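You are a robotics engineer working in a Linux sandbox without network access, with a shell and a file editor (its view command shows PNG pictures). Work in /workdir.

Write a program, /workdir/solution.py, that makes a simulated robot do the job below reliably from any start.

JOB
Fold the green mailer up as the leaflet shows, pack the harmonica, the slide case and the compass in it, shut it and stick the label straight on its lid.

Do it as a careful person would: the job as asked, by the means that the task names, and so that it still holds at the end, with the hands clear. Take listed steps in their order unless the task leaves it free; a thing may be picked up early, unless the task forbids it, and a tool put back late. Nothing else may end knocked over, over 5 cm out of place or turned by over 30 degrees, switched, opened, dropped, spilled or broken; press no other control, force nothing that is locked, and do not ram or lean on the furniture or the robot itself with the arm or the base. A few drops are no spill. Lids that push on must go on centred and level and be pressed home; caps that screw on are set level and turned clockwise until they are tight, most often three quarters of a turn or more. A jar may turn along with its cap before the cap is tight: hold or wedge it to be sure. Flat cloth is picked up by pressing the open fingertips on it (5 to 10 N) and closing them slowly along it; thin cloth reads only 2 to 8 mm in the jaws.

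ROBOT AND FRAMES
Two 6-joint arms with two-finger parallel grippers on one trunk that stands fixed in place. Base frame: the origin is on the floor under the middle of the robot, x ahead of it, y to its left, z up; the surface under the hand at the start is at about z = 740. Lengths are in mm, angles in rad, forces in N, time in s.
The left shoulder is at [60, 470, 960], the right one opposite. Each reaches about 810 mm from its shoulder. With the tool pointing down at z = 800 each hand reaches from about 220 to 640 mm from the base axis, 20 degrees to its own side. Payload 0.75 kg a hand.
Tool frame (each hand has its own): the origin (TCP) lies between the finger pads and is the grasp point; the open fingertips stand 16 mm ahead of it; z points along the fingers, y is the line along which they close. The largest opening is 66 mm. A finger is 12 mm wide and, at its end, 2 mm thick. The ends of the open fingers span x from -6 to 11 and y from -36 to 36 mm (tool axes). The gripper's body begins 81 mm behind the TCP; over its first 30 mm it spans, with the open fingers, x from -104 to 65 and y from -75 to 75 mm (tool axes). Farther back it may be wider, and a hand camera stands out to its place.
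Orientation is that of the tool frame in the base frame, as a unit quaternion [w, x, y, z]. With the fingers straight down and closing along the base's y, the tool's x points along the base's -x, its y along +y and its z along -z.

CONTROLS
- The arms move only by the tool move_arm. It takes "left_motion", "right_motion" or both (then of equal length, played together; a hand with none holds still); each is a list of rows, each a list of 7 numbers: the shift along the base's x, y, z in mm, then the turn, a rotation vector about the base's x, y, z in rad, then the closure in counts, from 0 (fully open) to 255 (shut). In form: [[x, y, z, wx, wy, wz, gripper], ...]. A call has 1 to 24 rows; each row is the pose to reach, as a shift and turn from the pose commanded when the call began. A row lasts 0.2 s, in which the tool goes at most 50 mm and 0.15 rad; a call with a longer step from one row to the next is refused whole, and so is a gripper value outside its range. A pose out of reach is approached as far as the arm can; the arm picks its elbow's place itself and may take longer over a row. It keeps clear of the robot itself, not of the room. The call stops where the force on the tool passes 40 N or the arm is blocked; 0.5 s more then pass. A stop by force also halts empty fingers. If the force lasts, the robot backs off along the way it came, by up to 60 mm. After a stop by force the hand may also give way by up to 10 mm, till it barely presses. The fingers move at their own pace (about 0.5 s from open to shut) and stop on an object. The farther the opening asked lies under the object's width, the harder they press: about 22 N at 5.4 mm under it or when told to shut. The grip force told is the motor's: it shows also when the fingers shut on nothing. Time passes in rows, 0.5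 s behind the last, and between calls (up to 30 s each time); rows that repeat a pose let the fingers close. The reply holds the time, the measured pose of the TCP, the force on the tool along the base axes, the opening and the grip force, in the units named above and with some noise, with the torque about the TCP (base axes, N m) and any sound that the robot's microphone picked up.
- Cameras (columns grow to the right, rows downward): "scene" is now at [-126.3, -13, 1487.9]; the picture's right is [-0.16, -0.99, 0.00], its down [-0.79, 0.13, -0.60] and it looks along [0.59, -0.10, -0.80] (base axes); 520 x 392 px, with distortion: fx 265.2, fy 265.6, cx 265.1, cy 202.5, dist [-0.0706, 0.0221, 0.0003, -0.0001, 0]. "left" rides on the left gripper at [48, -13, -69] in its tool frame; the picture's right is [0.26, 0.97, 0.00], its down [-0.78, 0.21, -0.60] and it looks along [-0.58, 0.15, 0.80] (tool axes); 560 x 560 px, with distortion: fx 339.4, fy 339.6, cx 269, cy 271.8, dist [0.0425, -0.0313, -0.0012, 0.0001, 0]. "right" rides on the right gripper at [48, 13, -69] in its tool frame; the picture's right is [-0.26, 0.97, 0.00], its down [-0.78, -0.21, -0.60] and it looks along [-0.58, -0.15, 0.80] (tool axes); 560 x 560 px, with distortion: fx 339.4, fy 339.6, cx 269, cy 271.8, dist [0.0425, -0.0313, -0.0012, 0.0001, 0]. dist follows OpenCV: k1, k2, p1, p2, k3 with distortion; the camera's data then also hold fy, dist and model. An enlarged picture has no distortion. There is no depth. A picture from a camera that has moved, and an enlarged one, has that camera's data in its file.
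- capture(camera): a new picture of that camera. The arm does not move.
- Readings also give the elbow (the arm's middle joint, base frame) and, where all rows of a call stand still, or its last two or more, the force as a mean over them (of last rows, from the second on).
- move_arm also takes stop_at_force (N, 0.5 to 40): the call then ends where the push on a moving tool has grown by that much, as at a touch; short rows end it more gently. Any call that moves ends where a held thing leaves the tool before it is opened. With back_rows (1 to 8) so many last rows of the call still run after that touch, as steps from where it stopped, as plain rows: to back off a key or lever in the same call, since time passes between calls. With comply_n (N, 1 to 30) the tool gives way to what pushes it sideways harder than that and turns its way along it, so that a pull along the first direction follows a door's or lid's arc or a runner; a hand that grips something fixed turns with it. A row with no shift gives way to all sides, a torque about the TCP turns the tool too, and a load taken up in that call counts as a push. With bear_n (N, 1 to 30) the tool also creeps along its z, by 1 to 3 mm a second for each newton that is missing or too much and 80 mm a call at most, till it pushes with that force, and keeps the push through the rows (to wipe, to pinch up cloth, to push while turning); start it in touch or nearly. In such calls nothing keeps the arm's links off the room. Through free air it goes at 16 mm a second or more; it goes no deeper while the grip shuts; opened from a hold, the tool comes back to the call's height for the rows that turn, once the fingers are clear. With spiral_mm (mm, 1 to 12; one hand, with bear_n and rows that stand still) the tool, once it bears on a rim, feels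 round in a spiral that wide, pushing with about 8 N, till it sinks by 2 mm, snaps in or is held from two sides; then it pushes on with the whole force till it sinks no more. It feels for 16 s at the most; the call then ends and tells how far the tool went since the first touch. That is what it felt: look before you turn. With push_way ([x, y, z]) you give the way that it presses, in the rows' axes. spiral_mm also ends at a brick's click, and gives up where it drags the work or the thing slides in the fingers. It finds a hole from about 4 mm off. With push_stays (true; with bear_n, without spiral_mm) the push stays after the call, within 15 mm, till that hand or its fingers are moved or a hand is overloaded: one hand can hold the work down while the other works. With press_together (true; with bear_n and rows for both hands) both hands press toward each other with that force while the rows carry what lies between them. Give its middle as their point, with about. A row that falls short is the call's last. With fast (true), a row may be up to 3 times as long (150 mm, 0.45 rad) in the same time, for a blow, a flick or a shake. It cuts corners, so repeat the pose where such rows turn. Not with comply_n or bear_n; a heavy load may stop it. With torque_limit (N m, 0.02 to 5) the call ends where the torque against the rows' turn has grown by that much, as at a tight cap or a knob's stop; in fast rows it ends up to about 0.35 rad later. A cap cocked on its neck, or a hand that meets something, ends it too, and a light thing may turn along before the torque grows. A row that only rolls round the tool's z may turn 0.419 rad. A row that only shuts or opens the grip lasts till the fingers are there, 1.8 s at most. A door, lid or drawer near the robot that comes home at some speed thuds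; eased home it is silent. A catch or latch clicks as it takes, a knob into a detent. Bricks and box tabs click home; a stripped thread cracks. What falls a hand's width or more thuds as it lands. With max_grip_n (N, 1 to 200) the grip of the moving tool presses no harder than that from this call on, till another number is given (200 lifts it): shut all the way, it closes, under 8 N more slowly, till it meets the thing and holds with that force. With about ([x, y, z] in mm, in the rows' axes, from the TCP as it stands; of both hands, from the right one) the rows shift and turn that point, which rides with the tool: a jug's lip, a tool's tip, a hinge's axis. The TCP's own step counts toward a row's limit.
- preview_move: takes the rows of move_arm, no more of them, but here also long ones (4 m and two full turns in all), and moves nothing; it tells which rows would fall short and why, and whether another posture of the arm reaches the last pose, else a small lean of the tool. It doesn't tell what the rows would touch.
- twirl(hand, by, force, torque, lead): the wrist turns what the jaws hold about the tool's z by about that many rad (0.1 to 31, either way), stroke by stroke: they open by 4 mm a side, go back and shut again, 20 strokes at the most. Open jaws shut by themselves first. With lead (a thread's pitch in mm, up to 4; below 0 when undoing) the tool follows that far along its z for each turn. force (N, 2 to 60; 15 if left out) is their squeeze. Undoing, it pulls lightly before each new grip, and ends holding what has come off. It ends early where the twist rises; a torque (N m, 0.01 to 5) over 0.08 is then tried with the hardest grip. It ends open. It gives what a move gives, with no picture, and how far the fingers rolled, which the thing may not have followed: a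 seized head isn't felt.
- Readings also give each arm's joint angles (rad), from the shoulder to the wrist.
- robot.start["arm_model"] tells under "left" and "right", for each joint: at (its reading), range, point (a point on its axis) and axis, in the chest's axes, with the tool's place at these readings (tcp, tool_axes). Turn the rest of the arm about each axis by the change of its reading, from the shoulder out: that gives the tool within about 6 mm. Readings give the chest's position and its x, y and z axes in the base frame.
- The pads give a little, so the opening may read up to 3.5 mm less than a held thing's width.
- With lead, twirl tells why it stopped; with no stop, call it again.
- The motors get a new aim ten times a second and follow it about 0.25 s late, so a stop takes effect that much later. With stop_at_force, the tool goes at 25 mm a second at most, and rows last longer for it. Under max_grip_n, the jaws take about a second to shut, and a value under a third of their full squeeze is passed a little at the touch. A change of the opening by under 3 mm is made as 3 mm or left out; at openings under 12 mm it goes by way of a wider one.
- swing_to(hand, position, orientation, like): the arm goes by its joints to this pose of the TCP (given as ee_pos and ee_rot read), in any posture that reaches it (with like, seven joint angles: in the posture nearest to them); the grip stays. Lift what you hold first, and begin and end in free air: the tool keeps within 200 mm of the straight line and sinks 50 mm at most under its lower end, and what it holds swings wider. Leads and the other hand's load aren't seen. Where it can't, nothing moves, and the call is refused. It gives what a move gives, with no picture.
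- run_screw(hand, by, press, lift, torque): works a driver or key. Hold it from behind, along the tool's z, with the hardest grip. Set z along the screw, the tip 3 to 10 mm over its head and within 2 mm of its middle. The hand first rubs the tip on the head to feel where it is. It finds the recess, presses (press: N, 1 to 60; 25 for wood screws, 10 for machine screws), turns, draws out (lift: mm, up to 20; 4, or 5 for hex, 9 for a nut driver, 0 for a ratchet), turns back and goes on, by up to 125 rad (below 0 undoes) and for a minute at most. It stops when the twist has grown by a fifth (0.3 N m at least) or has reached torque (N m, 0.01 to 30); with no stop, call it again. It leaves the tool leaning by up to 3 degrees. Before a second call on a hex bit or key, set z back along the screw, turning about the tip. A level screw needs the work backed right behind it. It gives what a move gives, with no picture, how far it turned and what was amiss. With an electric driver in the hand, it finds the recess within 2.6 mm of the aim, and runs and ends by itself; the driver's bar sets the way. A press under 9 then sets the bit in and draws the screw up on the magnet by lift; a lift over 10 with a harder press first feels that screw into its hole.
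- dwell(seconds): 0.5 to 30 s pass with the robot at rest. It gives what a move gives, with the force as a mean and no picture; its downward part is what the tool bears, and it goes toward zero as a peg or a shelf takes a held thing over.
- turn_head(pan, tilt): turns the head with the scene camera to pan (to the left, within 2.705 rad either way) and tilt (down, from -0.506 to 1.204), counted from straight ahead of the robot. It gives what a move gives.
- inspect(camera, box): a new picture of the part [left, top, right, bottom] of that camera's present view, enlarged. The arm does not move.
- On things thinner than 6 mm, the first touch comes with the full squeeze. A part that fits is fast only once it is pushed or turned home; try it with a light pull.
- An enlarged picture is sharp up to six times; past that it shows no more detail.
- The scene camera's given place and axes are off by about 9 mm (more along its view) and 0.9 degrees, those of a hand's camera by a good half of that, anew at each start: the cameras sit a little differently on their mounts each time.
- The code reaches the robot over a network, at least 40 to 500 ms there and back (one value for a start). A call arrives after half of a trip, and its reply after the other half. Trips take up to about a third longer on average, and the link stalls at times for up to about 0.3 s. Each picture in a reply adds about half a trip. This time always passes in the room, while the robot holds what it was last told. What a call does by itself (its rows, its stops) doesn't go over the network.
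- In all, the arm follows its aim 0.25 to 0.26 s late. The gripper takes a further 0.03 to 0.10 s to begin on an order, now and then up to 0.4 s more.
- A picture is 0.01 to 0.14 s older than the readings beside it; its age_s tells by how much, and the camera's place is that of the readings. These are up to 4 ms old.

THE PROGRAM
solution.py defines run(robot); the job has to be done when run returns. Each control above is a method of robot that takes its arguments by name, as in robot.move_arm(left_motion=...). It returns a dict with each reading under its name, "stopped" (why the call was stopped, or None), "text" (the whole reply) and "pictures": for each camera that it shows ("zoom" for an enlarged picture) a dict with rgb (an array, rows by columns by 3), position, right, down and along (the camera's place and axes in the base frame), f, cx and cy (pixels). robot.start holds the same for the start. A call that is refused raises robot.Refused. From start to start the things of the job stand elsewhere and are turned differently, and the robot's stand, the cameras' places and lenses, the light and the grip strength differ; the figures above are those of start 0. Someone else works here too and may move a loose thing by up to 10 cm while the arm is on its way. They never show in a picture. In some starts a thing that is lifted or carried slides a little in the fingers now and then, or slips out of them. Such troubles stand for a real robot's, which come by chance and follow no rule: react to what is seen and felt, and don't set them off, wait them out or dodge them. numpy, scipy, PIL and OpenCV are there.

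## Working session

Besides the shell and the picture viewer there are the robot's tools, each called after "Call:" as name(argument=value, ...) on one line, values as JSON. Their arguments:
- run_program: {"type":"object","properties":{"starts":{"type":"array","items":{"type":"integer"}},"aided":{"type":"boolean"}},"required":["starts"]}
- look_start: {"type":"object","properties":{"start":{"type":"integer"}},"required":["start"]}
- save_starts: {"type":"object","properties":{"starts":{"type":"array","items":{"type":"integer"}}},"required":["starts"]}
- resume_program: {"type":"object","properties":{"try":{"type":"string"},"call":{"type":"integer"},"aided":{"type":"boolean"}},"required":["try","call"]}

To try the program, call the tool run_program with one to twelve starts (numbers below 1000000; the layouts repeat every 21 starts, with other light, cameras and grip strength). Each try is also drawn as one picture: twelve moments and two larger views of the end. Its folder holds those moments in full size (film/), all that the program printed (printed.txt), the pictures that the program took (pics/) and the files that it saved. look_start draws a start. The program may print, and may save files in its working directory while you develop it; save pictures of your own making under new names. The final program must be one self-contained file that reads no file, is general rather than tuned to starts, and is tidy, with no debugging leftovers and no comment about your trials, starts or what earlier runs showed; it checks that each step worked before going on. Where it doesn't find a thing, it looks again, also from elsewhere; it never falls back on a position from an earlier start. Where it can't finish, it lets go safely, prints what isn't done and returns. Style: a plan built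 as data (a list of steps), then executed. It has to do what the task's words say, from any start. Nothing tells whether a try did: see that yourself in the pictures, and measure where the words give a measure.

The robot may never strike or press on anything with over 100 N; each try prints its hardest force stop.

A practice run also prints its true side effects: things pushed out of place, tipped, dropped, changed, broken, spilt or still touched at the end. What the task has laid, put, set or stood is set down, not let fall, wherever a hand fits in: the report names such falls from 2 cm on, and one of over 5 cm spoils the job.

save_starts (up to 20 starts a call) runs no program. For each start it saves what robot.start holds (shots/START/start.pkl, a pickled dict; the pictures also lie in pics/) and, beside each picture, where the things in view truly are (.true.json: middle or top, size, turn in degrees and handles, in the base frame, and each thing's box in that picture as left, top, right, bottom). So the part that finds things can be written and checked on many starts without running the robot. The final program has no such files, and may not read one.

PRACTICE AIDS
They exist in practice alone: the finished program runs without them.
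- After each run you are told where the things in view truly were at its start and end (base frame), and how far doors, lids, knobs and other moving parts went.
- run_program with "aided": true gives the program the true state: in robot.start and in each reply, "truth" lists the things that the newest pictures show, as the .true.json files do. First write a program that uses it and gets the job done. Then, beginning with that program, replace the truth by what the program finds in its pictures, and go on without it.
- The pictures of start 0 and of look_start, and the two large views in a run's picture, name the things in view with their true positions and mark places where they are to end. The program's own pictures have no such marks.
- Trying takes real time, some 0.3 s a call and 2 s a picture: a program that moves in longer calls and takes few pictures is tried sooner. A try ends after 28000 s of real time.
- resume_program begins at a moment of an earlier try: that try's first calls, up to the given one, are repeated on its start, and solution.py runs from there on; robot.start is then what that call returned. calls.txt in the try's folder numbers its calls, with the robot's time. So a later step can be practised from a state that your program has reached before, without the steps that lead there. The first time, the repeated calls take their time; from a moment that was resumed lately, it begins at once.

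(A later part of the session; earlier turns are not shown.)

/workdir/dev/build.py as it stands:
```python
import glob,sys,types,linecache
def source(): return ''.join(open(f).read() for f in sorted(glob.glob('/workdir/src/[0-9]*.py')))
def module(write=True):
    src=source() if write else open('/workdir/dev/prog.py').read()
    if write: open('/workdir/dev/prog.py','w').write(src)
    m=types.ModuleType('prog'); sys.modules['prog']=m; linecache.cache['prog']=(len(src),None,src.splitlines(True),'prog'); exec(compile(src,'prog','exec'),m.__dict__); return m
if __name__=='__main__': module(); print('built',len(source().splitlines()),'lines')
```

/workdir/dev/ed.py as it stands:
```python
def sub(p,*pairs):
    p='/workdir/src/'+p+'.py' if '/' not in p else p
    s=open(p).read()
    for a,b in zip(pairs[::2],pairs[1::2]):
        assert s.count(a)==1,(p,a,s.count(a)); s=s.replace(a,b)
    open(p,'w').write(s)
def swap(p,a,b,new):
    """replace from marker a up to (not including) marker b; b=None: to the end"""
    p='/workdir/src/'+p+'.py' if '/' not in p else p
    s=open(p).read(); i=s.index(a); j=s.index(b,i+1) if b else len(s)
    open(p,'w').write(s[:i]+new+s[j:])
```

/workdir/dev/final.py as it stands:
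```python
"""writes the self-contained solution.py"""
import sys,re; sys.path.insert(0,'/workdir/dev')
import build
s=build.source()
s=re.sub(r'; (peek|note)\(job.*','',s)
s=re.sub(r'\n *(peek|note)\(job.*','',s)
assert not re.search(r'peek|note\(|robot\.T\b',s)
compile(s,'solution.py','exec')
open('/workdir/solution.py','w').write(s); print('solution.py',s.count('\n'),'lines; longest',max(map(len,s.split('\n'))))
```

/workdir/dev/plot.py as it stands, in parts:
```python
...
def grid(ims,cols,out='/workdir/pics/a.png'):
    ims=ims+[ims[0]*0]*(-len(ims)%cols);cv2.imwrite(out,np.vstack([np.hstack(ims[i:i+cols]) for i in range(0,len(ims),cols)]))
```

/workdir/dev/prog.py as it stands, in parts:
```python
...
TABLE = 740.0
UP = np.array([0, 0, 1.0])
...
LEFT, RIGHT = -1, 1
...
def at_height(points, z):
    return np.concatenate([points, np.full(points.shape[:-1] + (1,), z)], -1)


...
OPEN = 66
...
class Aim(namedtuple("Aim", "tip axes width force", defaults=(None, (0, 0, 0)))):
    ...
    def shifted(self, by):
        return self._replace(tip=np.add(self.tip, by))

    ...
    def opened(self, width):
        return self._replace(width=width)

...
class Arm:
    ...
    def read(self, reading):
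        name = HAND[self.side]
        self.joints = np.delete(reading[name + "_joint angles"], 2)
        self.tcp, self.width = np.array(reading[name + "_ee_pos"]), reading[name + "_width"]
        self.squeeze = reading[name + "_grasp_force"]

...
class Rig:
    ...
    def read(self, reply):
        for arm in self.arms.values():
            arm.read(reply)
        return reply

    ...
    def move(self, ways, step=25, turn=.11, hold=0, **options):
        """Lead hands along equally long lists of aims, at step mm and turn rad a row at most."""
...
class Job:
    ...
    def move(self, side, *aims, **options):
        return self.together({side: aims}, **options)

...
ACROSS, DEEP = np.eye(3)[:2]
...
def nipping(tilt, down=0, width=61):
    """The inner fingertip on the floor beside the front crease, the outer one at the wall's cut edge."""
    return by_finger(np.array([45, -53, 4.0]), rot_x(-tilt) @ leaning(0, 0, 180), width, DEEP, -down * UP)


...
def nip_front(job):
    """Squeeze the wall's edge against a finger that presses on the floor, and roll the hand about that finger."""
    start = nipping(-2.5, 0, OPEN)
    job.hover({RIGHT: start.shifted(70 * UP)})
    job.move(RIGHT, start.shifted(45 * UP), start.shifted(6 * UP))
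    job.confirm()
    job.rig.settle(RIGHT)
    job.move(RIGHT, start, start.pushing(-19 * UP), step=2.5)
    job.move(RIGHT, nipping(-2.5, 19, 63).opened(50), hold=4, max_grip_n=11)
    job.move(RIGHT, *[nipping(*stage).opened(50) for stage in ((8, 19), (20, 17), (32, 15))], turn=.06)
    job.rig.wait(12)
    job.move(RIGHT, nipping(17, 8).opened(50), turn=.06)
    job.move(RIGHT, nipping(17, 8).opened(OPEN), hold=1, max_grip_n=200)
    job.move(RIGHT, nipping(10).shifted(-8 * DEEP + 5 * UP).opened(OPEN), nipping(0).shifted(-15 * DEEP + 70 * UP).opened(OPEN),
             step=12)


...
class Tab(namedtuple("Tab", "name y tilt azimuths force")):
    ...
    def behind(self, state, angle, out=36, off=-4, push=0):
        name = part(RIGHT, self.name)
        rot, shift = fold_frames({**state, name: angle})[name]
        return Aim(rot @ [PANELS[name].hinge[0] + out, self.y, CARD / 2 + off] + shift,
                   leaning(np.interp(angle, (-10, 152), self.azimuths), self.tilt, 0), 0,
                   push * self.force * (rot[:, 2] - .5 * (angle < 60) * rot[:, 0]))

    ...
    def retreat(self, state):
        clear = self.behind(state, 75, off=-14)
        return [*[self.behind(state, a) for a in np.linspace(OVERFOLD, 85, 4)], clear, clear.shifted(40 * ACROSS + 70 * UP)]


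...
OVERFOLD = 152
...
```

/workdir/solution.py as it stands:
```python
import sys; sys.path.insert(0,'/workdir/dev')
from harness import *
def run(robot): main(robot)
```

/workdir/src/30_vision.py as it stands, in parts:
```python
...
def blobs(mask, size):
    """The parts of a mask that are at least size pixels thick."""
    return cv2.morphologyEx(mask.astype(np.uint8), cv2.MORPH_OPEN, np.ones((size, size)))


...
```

```bash
cd /workdir && cat src/80_lid.py src/85_label.py src/40_things.py
```

```text
# ---------------------------------------------------------------- steps: the tuck flap and the lid

UPRIGHT = {"back": 90}


def round_flap(angle, width, down=0):
    """The jaws round the tuck flap of the upright lid."""
    rot, shift = fold_frames({**UPRIGHT, "flap": angle})["flap"]
    return Aim(rot @ [0, 239.5, CARD / 2] + shift, rot @ rot_x(-90) @ leaning(0, 20, 0), width, -down * UP)


def over_corner(lid, flap, down, back=22, gap=0, tilt=None, width=None):
    """One fingertip on the lid, back mm from the flap's crease. Unless the hand's tilt and
    opening are given, the other one is on the flap and holds it at its angle."""
    folds = {**UPRIGHT, "lid": lid, "flap": flap}
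    on_lid = on_panel(folds, "lid", 0, 224.5 - back, -CARD / 2 - gap)
    if tilt is None:
        span = on_lid - on_panel(folds, "flap", 0, 224.5 + 34, -CARD / 2)
        tilt, width = np.degrees(np.arctan2(span[2], span[1])), np.linalg.norm(span)
    return by_finger(on_lid, rot_x(tilt) @ ALONG, width, rot_x(tilt) @ DEEP, -down * UP)


def onto_corner(lid):
    return [over_corner(lid + more, 60, down, back, gap, lid, width) for more, down, back, gap, width in (
        (0, 0, -45, 11, 46), (2, 2, -20, 11, 46), (5, 5, 0, 11, 50), (10, 8, 20, 4, 44))]


def tucking(lid):
    return over_corner(lid, 118, np.interp(lid, (13, 50), (9, 5)))


CLOSING = [over_corner(71, 105, 4, tilt=35, width=55), over_corner(74, 100, 4, tilt=10, width=OPEN),
           over_corner(90, 90, 4, tilt=10, width=OPEN), over_corner(90, 90, 12, tilt=10, width=OPEN)]


def lid_work():
    return [(RIGHT, [round_flap(0, 40).backed(80), *[round_flap(a, 0) for a in (0, 30, 45, 102)]]),
            (RIGHT, [onto_corner(0)[0].backed(35), *map(tucking, (13, 36, 68)), *CLOSING[:3]])]


def fold_flap(job):
    make_room(job, *lid_work())
    job.hover({RIGHT: round_flap(0, 40).backed(80)})
    job.move(RIGHT, round_flap(0, 40).backed(62), round_flap(0, 40), step=15)
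    job.rig.settle(RIGHT)
    job.move(RIGHT, round_flap(0, 0), hold=4, max_grip_n=22)
    demand(1 < job.rig.arms[RIGHT].width < 7, "the flap is not between the fingers")
    job.move(RIGHT, *[round_flap(a, 0, 6) for a in np.linspace(0, 102, 10)], step=6, turn=.06)
    job.rig.wait(16)
    demand(job.rig.arms[RIGHT].width > 1, "the flap slipped from the fingers")
    job.move(RIGHT, *[round_flap(a, 0, 4) for a in np.linspace(102, 70, 5)], round_flap(68, 0), step=6, turn=.08)
    job.move(RIGHT, round_flap(68, 24), hold=1, max_grip_n=200)
    job.move(RIGHT, round_flap(68, 24).backed(70), step=20)
    job.state["flap"] = 58
    job.park()
    job.look("flap")
    demand(job.state["flap"] > 22, "the flap springs back too far")
    job.state["flap"] = 58


def tuck_flap(job, lid):
    """Grip lid and flap over their corner, which holds the flap in, and bring both down into the mailer."""
    above, *way = onto_corner(lid)
    job.hover({RIGHT: above.backed(35)})
    job.move(RIGHT, above.backed(20), above, step=15)
    job.rig.settle(RIGHT)
    job.move(RIGHT, *way, step=6); peek(job, 'down')
    demand(job.rig.arms[RIGHT].miss() < 10, "the fingers do not get over the lid's corner")
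    job.move(RIGHT, tucking(lid + 13), step=3); peek(job, 'grip')
    job.move(RIGHT, *map(tucking, np.linspace(lid + 13, 68, 8)), step=6, turn=.06); peek(job, '68')
    job.move(RIGHT, CLOSING[0], step=4)


def shut_lid(job):
    make_room(job, *lid_work())
    if job.state["lid"] < 62:
        tuck_flap(job, min(job.state["lid"], 46))
    else:
        job.hover({RIGHT: CLOSING[1].shifted(50 * UP)})
    job.move(RIGHT, *CLOSING[1:], step=4); peek(job, 'shut')
    job.rig.wait(15)
    job.move(RIGHT, job.here(RIGHT).pushing((0, 0, 0)).shifted(70 * UP), step=10)
    job.state.update(lid=90, flap=90)
    job.park()
    job.look("lid")
    demand(job.state["lid"] > 85, "the lid does not stay shut")
    job.covered = lattice((-33, 33), (-44, 44), (LID_TOP,))


# ---------------------------------------------------------------- steps: the label

LID_TOP = 58.5
LABEL_PLACE = 18 * ACROSS  # right of the lid's middle, as the leaflet shows
Hold = namedtuple("Hold", "aside free swivel")  # where, how far from its end and how slantwise the label is held
MEANT_HOLD = Hold(0, 65.5, 78)
SHOWING, SHOWING_HEIGHT = np.array([330, 0, SQUARE]), 240


def at_label(y, z, width, pitch=58, hold=MEANT_HOLD):
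    """The jaws one above the other, pointing along the label, with the lower fingertip at (y, z)."""
    axes = rot_x(-pitch) @ tool_axes([*cos_sin(hold.swivel), 0], -UP)
    return by_finger(np.array([hold.aside, y, z]), axes, width, -UP)


def laying(hold, slope, lift=0, width=0, back=0):
    """The held end of the label while its far end lies on the lid."""
    cos, sin = cos_sin(slope)
    length = hold.free - np.interp(slope, (9, 34), (1.5, 0))
    aim = at_label(LABEL_SIZE[1] / 2 - length * cos - back, LID_TOP + length * sin + lift, width, 42, hold)
    return aim.shifted(LEFT * LABEL_PLACE)


def dab(y, tilt=42, middle=LABEL_PLACE):
    """The shut fingertips come down on the label's middle line and press."""
    touch = Aim(middle + [0, y, LID_TOP + 3], leaning(0, tilt, 0), 0)
    return [touch.shifted(11 * UP), touch, touch.pushing(-6 * UP)]


def label_seen(job, place, height):
    corners = around(place, 90)
    return find_label(job.zoom_on(corners, height), corners, height)


def take_label(job):
    """Pinch the end that hangs over the feeder, while lifting it."""
    label = job.locate_label()
    job.travel(LEFT, at_label(-55, 150, 50), pose=label)
    job.move(LEFT, at_label(-55, 120, 50), at_label(-52, 62, 50), pose=label, step=20)
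    job.rig.settle(LEFT)
    job.move(LEFT, at_label(-32, 62, 50), at_label(-30, 71, 50), at_label(-27, 78, 46), pose=label, step=4)
    job.move(LEFT, at_label(-27, 82, 20), at_label(-28, 88, 0), pose=label, step=3, hold=4, max_grip_n=20)
    job.move(LEFT, at_label(-32, 105, 0), at_label(-32, 160, 0), pose=label, step=6)


def measure_hold(job):
    """Show the held label to the scene camera."""
    job.load[LEFT] = [(0, 0, 50, 40)]
    job.travel(LEFT, at_label(-28, SHOWING_HEIGHT, 0, 0), pose=SHOWING)
    hand = job.rig.arms[LEFT].true_aim()
    label = label_seen(job, SHOWING, hand.tip[2] - TABLE)
    note(job, label, job.robot.T.get('label'))
    if label is None:
        job.load[LEFT] = ()
        raise Failed("the label is not between the fingers")
    hand = hand.seen_from(label, LEFT)
    return Hold(hand.tip[0], LABEL_SIZE[1] / 2 - hand.tip[1], np.degrees(np.arctan2(*hand.axes[1::-1, 2])))


def lay_label(job):
    """Set the label's far end on the lid, lower the rest, and let go while the other hand holds it down."""
    make_room(job, (LEFT, [laying(MEANT_HOLD, 42, 70), laying(MEANT_HOLD, 9, 0, 14, 30)]), (RIGHT, dab(32) + dab(-33)))
    if label_seen(job, job.pose, LID_TOP) is not None:
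        return
    if not job.load[LEFT]:
        take_label(job)
    hold = measure_hold(job); note(job, hold)
    job.hover({LEFT: laying(hold, 42, 70)})
    job.move(LEFT, laying(hold, 42, 12), step=12)
    job.rig.settle(LEFT)
    job.load[LEFT] = ()
    job.move(LEFT, laying(hold, 42, -2), *[laying(hold, slope) for slope in (34, 26, 18, 9)], step=4)
    job.travel(RIGHT, dab(40)[0].shifted(35 * UP).backed(50))
    job.move(RIGHT, *dab(32), dab(32)[0], *dab(16), step=6, hold=2)
    job.move(LEFT, laying(hold, 9, 0, 14), hold=2, max_grip_n=200)
    job.move(LEFT, laying(hold, 9, 0, 14, 10), laying(hold, 9, 0, 14, 30), step=3)
    job.move(LEFT, laying(hold, 9, 60, 14, 50), step=15)
    job.park(LEFT)
    lift_off(job, RIGHT, approach=70 * UP)
    job.park()
    job.look()
    demand(label_seen(job, job.pose, LID_TOP) is not None, "the label does not lie on the lid")


def press_label(job):
    """Press the label on from its far end to its near one, and see that it lies straight."""
    job.park()
    job.look()
    label = label_seen(job, job.pose, LID_TOP)
    demand(label is not None, "the label does not lie on the lid")
    dabs = [dab(y, 20, np.zeros(3)) for y in np.linspace(33, -33, 8)]
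    job.travel(RIGHT, dabs[0][0].shifted(50 * UP), pose=label)
    for aims in dabs:
        job.move(RIGHT, *aims, pose=label, step=6, hold=2)
        job.move(RIGHT, aims[0], pose=label)
    lift_off(job, RIGHT, approach=60 * UP)
    job.park()
    job.look()
    label = label_seen(job, job.pose, LID_TOP)
    note(job, label, job.pose, job.robot.T.get('label'))
    demand(label is not None and abs(label[2] - job.pose[2]) < np.radians(8), "the label is not straight")
    demand(job.state["lid"] > 85, "the lid has come open")

# ---------------------------------------------------------------- finding the other things

class Block(namedtuple("Block", "pose size base")):
    """An upright box that stands base mm above the table. Its length lies along its frame's x."""

    def points(self):
        spans = [np.linspace(-s / 2, s / 2, int(s / 12) + 2) for s in self.size]
        return to_world(self.pose, lattice(*spans) + [0, 0, self.base + self.size[2] / 2])

    def covers(self, point):
        return (abs(to_local(self.pose, point)[:2]) < np.array(self.size[:2]) / 2).all()


Patch = namedtuple("Patch", "pose length width fullness")
Item = namedtuple("Item", "size round inset coloured colour")
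ITEMS = {
    "harmonica": Item((100, 27, 18), False, (86, 23), (5, 13), lambda top: (top.red - .8 * top.yellow - .05) / .15),
    "slide case": Item((54, 54, 17), False, (44, 27), (0, 7), lambda top: (top.yellow - abs(top.red) - .3) / .3),
    "compass": Item((50, 50, 16), True, (47, 47), (1, 14), lambda top: (top.yellow + top.red - .6) / .25),
}
BOARD_TOP = 8
LABEL_SIZE = (50, 76, 1)
FEEDER_SIZE = (120, 118, 75)
FEEDER_BEHIND_LABEL = 45
WHOLE_TABLE = ((180, -700), (800, 700))


class TopView:
    """The colours of a picture on a level grid, height mm above the table, between two corners."""

    def __init__(self, view, corners, height, pitch=.5):
        (x0, y0), (x1, y1) = corners
        self.pitch = pitch
        self.grid = np.stack(np.meshgrid(np.arange(x0, x1, pitch), np.arange(y0, y1, pitch), [TABLE + height]), -1)[:, :, 0]
        pixels = np.float32(project(view, self.grid))
        pixels[(self.grid - view["position"]) @ view["along"] < 30] = -9
        red, green, blue = cv2.split(cv2.remap(blur(view["rgb"], .7), pixels, None, cv2.INTER_LINEAR))
        self.light = (red + green + blue) / 3
        self.yellow = (np.minimum(red, green) - blue) / (self.light + 10)
        self.red = (red - green) / (self.light + 10)
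        self.wood = (self.yellow > .15) & (self.red > .07)

    def patches(self, mask, thinnest, gap):
        """The rectangles round the parts of a mask that are thick enough, joined over gaps."""
        mask = blobs(mask, int(thinnest / self.pitch))
        count, labels = cv2.connectedComponents(cv2.dilate(mask, np.ones((int(gap / self.pitch) + 1,) * 2)))
        found = []
        for k in range(1, count):
            hull = cv2.convexHull(np.float32(self.grid[(labels == k) & (mask > 0)][:, :2]))
            (x, y), (a, b), angle = cv2.minAreaRect(hull)
            found.append(Patch(np.array([x, y, np.radians(angle + 90 * (a < b))]), max(a, b), min(a, b),
                               cv2.contourArea(hull) / (a * b + 1)))
        return found


def best_patch(patches, length, width, tolerance):
    def misfit(patch):
        return max(abs(patch.length - length), abs(patch.width - width))

    return min((p for p in patches if misfit(p) < tolerance), key=misfit, default=None)


def draw_item(item, yaw, slant, pitch):
    """An item's coloured rim and sides as a view with this slant shows them at the level of its top."""
    def outline(size):
        corners = [cos_sin(a) for a in range(0, 360, 10)] if item.round else [(1, 1), (-1, 1), (-1, -1), (1, -1)]
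        return (np.array(corners) * size[:2] / 2) @ rot_z(yaw)[:2, :2].T

    half = int((max(item.size) / 2 + 18) / pitch)
    image = np.zeros((2 * half + 1, 2 * half + 1), np.uint8)
    for size, depths, value in ((item.size, item.coloured, 1), (item.inset, (0, item.coloured[0]), 0)):
        points = np.vstack([outline(size) + slant * depth for depth in depths])
        cv2.fillConvexPoly(image, cv2.convexHull(np.int32((points / pitch + half) * 16)), value, shift=4)
    return blur(image, 1)


def match_item(view, item, corners, base, yaws, pitch):
    """How well, and at which pose, an item's drawing fits between two corners."""
    top = TopView(view, corners, base + item.size[2], pitch)
    colour = blur(np.clip(item.colour(top), 0, 1), 1)
    ray = view["position"] - top.grid.mean((0, 1))
    fits = []
    for yaw in yaws:
        drawing = draw_item(item, yaw, ray[:2] / ray[2], pitch)
        shared, own = (cv2.filter2D(a, -1, b, borderType=cv2.BORDER_CONSTANT) for a, b in (
            (colour, drawing), (colour ** 2, np.float32(blur(drawing, 4 / pitch) > .01))))
        scores = 2 * shared / (own + (drawing ** 2).sum())
        at = np.unravel_index(scores.argmax(), scores.shape)
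        fits.append((scores[at], *top.grid[at][:2], np.radians(yaw)))
    return max(fits)


def around(place, reach):
    return np.array(place[:2]) + np.outer([-1, 1], [reach, reach])


def find_item(view, name, corners, least_fit):
    """An item as a block that lies on the board or on the table, or None."""
    item, base = ITEMS[name], BOARD_TOP
    _, *place, yaw = match_item(view, item, corners, base, range(0, 1 if item.round else 180, 6), 1.5)
    near = around(place, max(item.size) / 2 + 20)
    if TopView(view, near, base, 2).wood.mean() < .15:
        base = 0
    yaws = [0] if item.round else np.degrees(yaw) + np.arange(-6, 7)
    fit, *pose = match_item(view, item, near, base, yaws, .5)
    return Block(np.array(pose), item.size, base) if fit > least_fit else None


def find_label(view, corners, height=FEEDER_SIZE[2]):
    """The pose of the label at a height, with y along it and away from the robot, or None."""
    top = TopView(view, corners, height)
    paper = cv2.morphologyEx(top.light, cv2.MORPH_CLOSE, np.ones((7, 7)))
    patches = [patch for share in (.9, .85, .78, .7)
               for patch in top.patches(paper > share * np.percentile(paper, 99.5), 1.5, 0)]
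    patch = best_patch(patches, *LABEL_SIZE[1::-1], 9)
    return patch and np.array([*patch.pose[:2], (patch.pose[2] + np.pi / 2) % np.pi - np.pi])


def feeder_under(label):
    """The feeder together with the label that hangs over its front."""
    depth = FEEDER_BEHIND_LABEL + (FEEDER_SIZE[1] + LABEL_SIZE[1]) / 2
    middle = to_world(label, [0, (depth - LABEL_SIZE[1]) / 2, 0])
    return Block(np.r_[middle[:2], label[2]], (FEEDER_SIZE[0], depth, FEEDER_SIZE[2]), 0)


def find_board(view):
    top = TopView(view, WHOLE_TABLE, BOARD_TOP, 2)
    patch = best_patch(top.patches(top.wood, 10, 0), 260, 160, 70)
    return patch and Block(patch.pose, (patch.length, patch.width, BOARD_TOP), 0)


def leaflet_points(view):
    """Points that fill the room above the pale paper at the back of the table."""
    top = TopView(view, ((560, -350), (780, 350)), 0, 3)
    pale = (top.light > 1.25 * np.percentile(top.light, 35)) & (top.yellow < .15)
    foot = top.grid[::4, ::4][blobs(cv2.morphologyEx(np.uint8(pale), cv2.MORPH_CLOSE, np.ones((5, 5))), 7)[::4, ::4] > 0]
    return (foot + np.arange(0, 200, 25)[:, None, None] * UP).reshape(-1, 3)
```

```bash
cd /workdir && python3 - <<'E'
import sys; sys.path.insert(0,'dev')
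from ed import *
sub('65_walls','''    job.move(RIGHT, nipping(10).shifted(-8 * DEEP + 5 * UP).opened(OPEN), nipping(0).shifted(-15 * DEEP + 70 * UP).opened(OPEN),
             step=12)
''','''    way_out = nipping(10).shifted(-8 * DEEP + 5 * UP), nipping(0).shifted(-15 * DEEP + 70 * UP)
    job.move(RIGHT, *[aim.opened(OPEN) for aim in way_out], step=12)
''')
sub('65_walls','''        return [*[self.behind(state, a) for a in np.linspace(OVERFOLD, 85, 4)], clear, clear.shifted(40 * ACROSS + 70 * UP)]
''','''        easing = [self.behind(state, a) for a in np.linspace(OVERFOLD, 85, 4)]
        return [*easing, clear, clear.shifted(40 * ACROSS + 70 * UP)]
''')
sub('40_things','''        self.grid = np.stack(np.meshgrid(np.arange(x0, x1, pitch), np.arange(y0, y1, pitch), [TABLE + height]), -1)[:, :, 0]
''','''        self.grid = at_height(np.dstack(np.meshgrid(np.arange(x0, x1, pitch), np.arange(y0, y1, pitch))), TABLE + height)
''')
sub('40_things','''    foot = top.grid[::4, ::4][blobs(cv2.morphologyEx(np.uint8(pale), cv2.MORPH_CLOSE, np.ones((5, 5))), 7)[::4, ::4] > 0]
''','''    paper = blobs(cv2.morphologyEx(np.uint8(pale), cv2.MORPH_CLOSE, np.ones((5, 5))), 7)
    foot = top.grid[::4, ::4][paper[::4, ::4] > 0]
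''')
E
python3 dev/build.py && python3 dev/final.py && awk 'length>120{print FILENAME": "FNR": "length}' solution.py; python3 -m pyflakes solution.py 2>&1 | head; cat src/30_vision.py src/35_calibration.py
```

```text
built 2040 lines
solution.py 2034 lines; longest 121
solution.py: 856: 121
python3.13: No module named pyflakes
# ---------------------------------------------------------------- pictures

def camera_axes(view):
    u, _, v = np.linalg.svd(np.c_[view["right"], view["down"], view["along"]])
    return u @ v


def placed(view, position, axes):
    return {**view, "position": position, "right": axes[:, 0], "down": axes[:, 1], "along": axes[:, 2]}


def nudged(view, change):
    """The view with its camera turned by change[:3] and shifted by change[3:]."""
    return placed(view, view["position"] + change[3:], spin(change[:3]) @ camera_axes(view))


def project(view, points):
    ray = (np.asarray(points, float) - view["position"]) @ camera_axes(view)
    x, y = ray[..., 0] / ray[..., 2], ray[..., 1] / ray[..., 2]
    if view.get("dist") is not None:
        k1, k2, p1, p2, k3 = view["dist"]
        r = x * x + y * y
        gain = 1 + k1 * r + k2 * r ** 2 + k3 * r ** 3
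        x, y = (x * gain + 2 * p1 * x * y + p2 * (r + 2 * x * x),
                y * gain + p1 * (r + 2 * y * y) + 2 * p2 * x * y)
    return np.stack([view["f"] * x + view["cx"], view.get("fy", view["f"]) * y + view["cy"]], -1)


def blur(image, sigma):
    return cv2.GaussianBlur(np.asarray(image, np.float32), (0, 0), sigma)


def blobs(mask, size):
    """The parts of a mask that are at least size pixels thick."""
    return cv2.morphologyEx(mask.astype(np.uint8), cv2.MORPH_OPEN, np.ones((size, size)))


def green_and_hidden(view):
    """How much each pixel is green card (0 to 1), and where an arm hides the card."""
    rgb = blur(view["rgb"], .6)
    light = rgb.mean(-1)
    green = rgb[..., 1] - (rgb[..., 0] + rgb[..., 2]) / 2
    tint = blur(green, 1) / (blur(light, 1) + 8)
    plain = tint < .2
    bright = plain & (light > np.percentile(light[plain], 55))
    table_tint, table_light = np.median(tint[bright]), np.median(light[bright])
    dark = plain & (light < table_light * np.where(tint < table_tint - .025, .85, .66))
    hidden = cv2.dilate(blobs(dark, 7), np.ones((7, 7)))
    level = np.clip((green / (light + 8) - table_tint - .07) / .18, 0, 1)
    return level * (rgb[..., 0] < rgb[..., 1]), hidden > 0


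def green_backdrop(view):
    """Points behind the work that look green in a view, as the leaflet's drawings do."""
    points = lattice([660], range(-400, 400, 3), range(745, 1100, 3))
    return points[map_coordinates(green_and_hidden(view)[0], project(view, points).T[::-1], order=1) > .15]


# ---------------------------------------------------------------- following the mailer

POSE = ("x", "y", "yaw")


def distance(state, other):
    """About how far the mailer's corners lie apart in two states."""
    return np.linalg.norm([(state[name] - other[name]) * scale for name, scale in zip(POSE, (1, 1, 1.75))])


class Tracker:
    """Fits a drawing of the mailer to one picture, but for the backdrop and the room between the
    covered points. A state is a dict of x, y, yaw and the folds."""

    def __init__(self, view, backdrop, covered=()):
        self.view = view
        self.green, hidden = green_and_hidden(view)
        self.weight = np.float32(~hidden)
        for x, y in np.int32(project(view, backdrop)).tolist():
            cv2.circle(self.weight, (x, y), int(view["f"] / 250), 0, -1)
        if len(covered):
            cv2.fillConvexPoly(self.weight, cv2.convexHull(np.int32(project(view, covered))), 0)

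    def frames(self, state):
        rot, origin = frame((state["x"], state["y"], np.radians(state["yaw"])))
        return {name: (rot @ r, rot @ t + origin) for name, (r, t) in fold_frames(state).items()}

    def cuts_in_view(self, state):
        """For each panel, the pieces of cut edge that face the camera and that no panel hides."""
        frames, eye = self.frames(state), self.view["position"]
        middles = np.vstack([at_height(CUTS[n][:, :2].mean(1), CARD / 2) @ r.T + t for n, (r, t) in frames.items()])
        normals = np.vstack([at_height(CUTS[n][:, 2], 0) @ r.T for n, (r, _) in frames.items()])
        seen = ((eye - middles) * normals).sum(1) > 0
        for name, (rot, shift) in frames.items():
            points, ways = (middles - shift) @ rot, (eye - middles) @ rot
            share = (CARD / 2 - points[:, 2]) / (ways[:, 2] + 1e-9)
            seen &= ~((share > .002) & within(PANELS[name].outline, points + share[:, None] * ways))
        stops = np.cumsum([len(CUTS[name]) for name in frames])[:-1]
        return {name: CUTS[name][mask] for name, mask in zip(frames, np.split(seen, stops))}

    def draw(self, state, cuts):
        """The mailer's green faces as 1, with the table and the brown cut edges as 0."""
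        faces, edges = [], []
        for name, (rot, shift) in self.frames(state).items():
            outline, ends = PANELS[name].outline, cuts[name][:, :2]
            faces.append(np.vstack([at_height(outline, 0), at_height(outline, CARD)]) @ rot.T + shift)
            edges.append(np.hstack([at_height(ends, .5), at_height(ends[:, ::-1], CARD - .5)]) @ rot.T + shift)
        image = np.zeros(self.green.shape, np.uint8)
        pixels = np.int32(project(self.view, np.vstack(faces)) * 16)
        for corners in np.split(pixels, np.cumsum([len(f) for f in faces])[:-1]):
            cv2.fillConvexPoly(image, cv2.convexHull(corners), 1, shift=4)
        cv2.fillPoly(image, np.int32(project(self.view, np.vstack(edges)) * 16), 0, shift=4)
        return image

    def difference(self, state, cuts, sigma):
        step = max(1, int(sigma))
        image = (self.draw(state, cuts) - self.green) * self.weight
        return blur(cv2.resize(image, None, fx=1 / step, fy=1 / step, interpolation=cv2.INTER_AREA),
                    sigma / step).ravel() * step

    def cost(self, state, sigma=2):
        return float((self.difference(state, self.cuts_in_view(state), sigma) ** 2).sum())

    def scan(self, state, names):
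        """The state with the best angles of these folds, sought coarsely together and then finely one by one."""
        for group, step in [(names, 10), *[([name], 3) for name in names]]:
            choices = product(*[range(0, 190 if "roll" in name else 125, step) for name in group])
            state = min(({**state, **dict(zip(group, angles))} for angles in choices), key=self.cost)
        return state

    def jump(self, state):
        """The state shifted and turned to where it covers most of the picture's green."""
        small = dict(dsize=None, fx=.25, fy=.25, interpolation=cv2.INTER_AREA)
        pad = 40
        score = np.pad(cv2.resize((2 * self.green - 1) * self.weight, **small), pad)
        here = np.array([state["x"], state["y"], TABLE])
        pixels_per_mm = (project(self.view, here + np.eye(3)[:2]) - project(self.view, here)).T
        best = []
        for turn in range(-42, 43, 6):
            turned = {**state, "yaw": state["yaw"] + turn}
            shape = cv2.resize(np.float32(self.draw(turned, self.cuts_in_view(turned))), **small)
            _, peak, _, at = cv2.minMaxLoc(cv2.matchTemplate(score, shape, cv2.TM_CCORR))
            dx, dy = np.linalg.solve(pixels_per_mm, (np.array(at) - pad) * 4.0)
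            best.append((peak, {**turned, "x": state["x"] + dx, "y": state["y"] + dy}))
        return max(best, key=lambda b: b[0])[1]

    def refine(self, state, spread, sigmas=(8, 8, 4, 4, 2, 2)):
        """Gauss-Newton on the values named in spread, each held to its start by that spread."""
        names, start = list(spread), dict(state)
        pull = np.array([1 / spread[n] for n in names])
        for sigma in sigmas:
            cuts = self.cuts_in_view(state)
            error = self.difference(state, cuts, sigma)
            columns = []
            for name in names:
                d = (1 + sigma / 4) * (.4 if name == "yaw" else .8 if name in POSE else 1.5)
                low, high = (self.difference({**state, name: state[name] + e}, cuts, sigma) for e in (-d, d))
                columns.append((high - low) / (2 * d))
            slope, moved = np.array(columns), np.array([state[n] - start[n] for n in names])
            change = np.linalg.solve(slope @ slope.T / 4 + np.diag(pull ** 2), -slope @ error / 4 - pull ** 2 * moved)
            state = {**state, **{n: state[n] + c for n, c in zip(names, change)}}
        return state

    def follow(self, state, changed, spread):
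        """Scan the changed folds and refine the state, over again while that moves the mailer."""
        for _ in range(4):
            before, state = state, self.refine(self.scan(state, changed), spread)
            if distance(before, state) < (3 if changed else 8):
                break
        return state

    def misfit(self, state):
        """The area in which drawing and picture plainly differ, as a share of the green."""
        wrong = blobs(abs(self.draw(state, self.cuts_in_view(state)) - self.green) * self.weight > .7, 5)
        return wrong.sum() / max(1, self.green.sum())


# ---------------------------------------------------------------- calibration on the flat blank

HALF_OUTLINE = (
    [(0, -104.5), (6, -106), (10, -110.5), (11, -115.3), (96, -115.3), (96, -113.8), (122.5, -111.8), (148, -97.8),
     (148, -63.5), (145, -60.5), (130, -60.5)],
    [(150, -58), (158, -58), (158, -54), (220.5, -51), (220.5, 51), (158, 54), (158, 58), (150, 58)],
    [(145, 60.5), (148, 63.5), (148, 97.8), (122.5, 111.8), (104, 113.2)],
    [(105, 123.5), (115, 133.5), (126, 147.5), (137, 164), (137, 201.5), (89, 218), (88.5, 225.5), (83, 226),
     (83, 254), (81, 263.5), (76, 271), (68.5, 276), (59, 278), (0, 278)])
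Match = namedtuple("Match", "points pixels normals change")


def outline_samples():
    """Points along the flat blank's upper edge, and the outward normals there."""
    samples = []
    for run in HALF_OUTLINE:
        for a, b in zip(np.array(run), np.array(run[1:])):
            along, length = unit(b - a), np.linalg.norm(b - a)
            count = int((length - 3) / 4)
            for d in 1.5 + (np.arange(count) + .5) * (length - 3) / max(1, count):
                samples += [[(s * x, y) for x, y in (a + d * along, along[::-1] * [1, -1])] for s in HAND]
    samples = np.array(samples)
    return at_height(samples[:, 0], CARD), at_height(samples[:, 1], 0)


def match_outline(view, pose, spread):
    """Find the blank's outline in a view, while correcting its camera by about spread (rad, mm)."""
    points, outward = outline_samples()
    world, beyond, further = (to_world(pose, points + d) for d in (0, outward / 2, np.cross(UP, outward) / 2))
    rgb = blur(view["rgb"], .7)
    green, light = rgb[..., 1] - (rgb[..., 0] + rgb[..., 2]) / 2, rgb.mean(-1)
    card = blur(green, .7) > .24 * (blur(light, .7) + 8)
    if card.sum() < 500:
        return None
    dark = cv2.dilate(blobs((light < .75 * np.median(light[card])) & ~card, 11), np.ones((11, 11)))
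    change, each = np.zeros(6), np.arange(len(points))
    for reach in (60, 40, 25, 12, 6, 3, 3):
        camera = nudged(view, change)
        pixels = project(camera, world)
        normals = (project(camera, further) - pixels)[:, ::-1] * [1, -1]
        normals *= (np.sign(((project(camera, beyond) - pixels) * normals).sum(1))
                    / np.linalg.norm(normals, axis=1))[:, None]
        steps = np.arange(-reach - 2, reach + 2.1, .5)
        probes = (pixels[:, None] + steps[:, None] * normals[:, None]).transpose(2, 0, 1)[::-1]
        levels = map_coordinates(green, probes, order=1, mode="nearest")
        drops = (levels[:, :-4] - levels[:, 4:]) * (map_coordinates(dark, probes, order=0, cval=1)[:, 2:-2] == 0)
        best = np.clip(np.argmax(drops * (1 - .3 * abs(steps[2:-2]) / reach), 1), 1, drops.shape[1] - 2)
        a, b, c = (drops[each, best + d] for d in (-1, 0, 1))
        found = steps[2:-2][best] + np.clip((a - c) / np.minimum(a - 2 * b + c, -1e-6), -2, 2) / 4
        good = (b > .2 * np.median(green[card])) & ((world - camera["position"]) @ camera["along"] > 20)
        good &= (pixels > 3).all(1) & (pixels < np.array(green.shape[::-1]) - 4).all(1)
        if good.sum() < 12:
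            return None
        pixels = pixels + found[:, None] * normals

        def misses(c):
            return ((project(nudged(view, c), world[good]) - pixels[good]) * normals[good]).sum(1)

        def residuals(c):
            r = misses(c) / max(.5, reach / 8)
            return np.r_[np.sign(r) * np.sqrt(np.log1p(r * r)), c / np.repeat(spread, 3)]

        change = least_squares(residuals, change, x_scale=np.repeat([.01, 2], 3)).x
    if np.median(abs(misses(change))) > .6:
        return None
    kept = each[good][abs(misses(change)) < 1.5]
    return Match(points[kept], pixels[kept], normals[kept], change)


def hand_view(side, joints, view, errors):
    """A hand's picture with its camera where the joints' offsets and the mount's errors put it."""
    (read_tcp, read_axes), (tcp, axes) = (forward(side, q)[:2] for q in (joints, joints + errors[:6]))
    return placed(view, tcp + axes @ (read_axes.T @ (view["position"] - read_tcp) + errors[9:]),
                  axes @ spin(errors[6:9]) @ read_axes.T @ camera_axes(view))


def solve_errors(rig, sightings, pose, first_pose):
    """Set both arms' errors to what fits all (side, joints, view, match) best; return the blank's pose."""
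    spread = np.r_[np.radians([.5, .5, .7, 2.5, 2.5, 2.5]), [.008] * 3, [3] * 3]

    def residuals(x):
        errors = {LEFT: x[3:15], RIGHT: x[15:]}
        parts = [(x[:3] - first_pose) / [20, 20, .03], x[3:15] / spread, x[15:] / spread]
        for side, joints, view, match in sightings:
            pixels = project(hand_view(side, joints, view, errors[side]), to_world(x[:3], match.points))
            parts.append(((pixels - match.pixels) * match.normals).sum(1) * np.sqrt(20 / len(pixels)))
        return np.concatenate(parts)

    x = least_squares(residuals, np.r_[pose, rig.arms[LEFT].errors, rig.arms[RIGHT].errors],
                      x_scale=np.r_[1, 1, .003, ([.003] * 9 + [1] * 3) * 2], max_nfev=8).x
    rig.arms[LEFT].errors, rig.arms[RIGHT].errors = x[3:15], x[15:]
    return x[:3]
```

```bash
cd /workdir && python3 - <<'E'
import sys; sys.path.insert(0,'dev')
from ed import *
sub('40_things','''        self.grid = at_height(np.dstack(np.meshgrid(np.arange(x0, x1, pitch), np.arange(y0, y1, pitch))), TABLE + height)
''','''        cells = np.dstack(np.meshgrid(np.arange(x0, x1, pitch), np.arange(y0, y1, pitch)))
        self.grid = at_height(cells, TABLE + height)
''')
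E
python3 dev/build.py && python3 dev/final.py && cat > dev/unused.py <<'E'
import ast,re,collections
s=open('/workdir/solution.py').read(); t=ast.parse(s)
names=collections.Counter(re.findall(r'[A-Za-z_]\w*',s))
for n in ast.walk(t):
    if isinstance(n,(ast.FunctionDef,ast.ClassDef)) and names[n.name]<2: print('def',n.name)
    if isinstance(n,ast.Name) and isinstance(n.ctx,ast.Store) and names[n.id]<2: print('name',n.id,n.lineno)
    if isinstance(n,ast.alias) and names[(n.asname or n.name).split('.')[-1]]<2: print('import',n.name)
for f in ast.walk(t):
    if isinstance(f,ast.FunctionDef):
        st={n.id for n in ast.walk(f) if isinstance(n,ast.Name) and isinstance(n.ctx,ast.Store)}|{a.arg for a in f.args.args}
        ld={n.id for n in ast.walk(f) if isinstance(n,ast.Name) and isinstance(n.ctx,ast.Load)}
        u=st-ld-{'_','self'}
        if u: print(f.name,'unused',u)
E
python3 dev/unused.py
```

```text
built 2041 lines
solution.py 2035 lines; longest 119
def __call__
```

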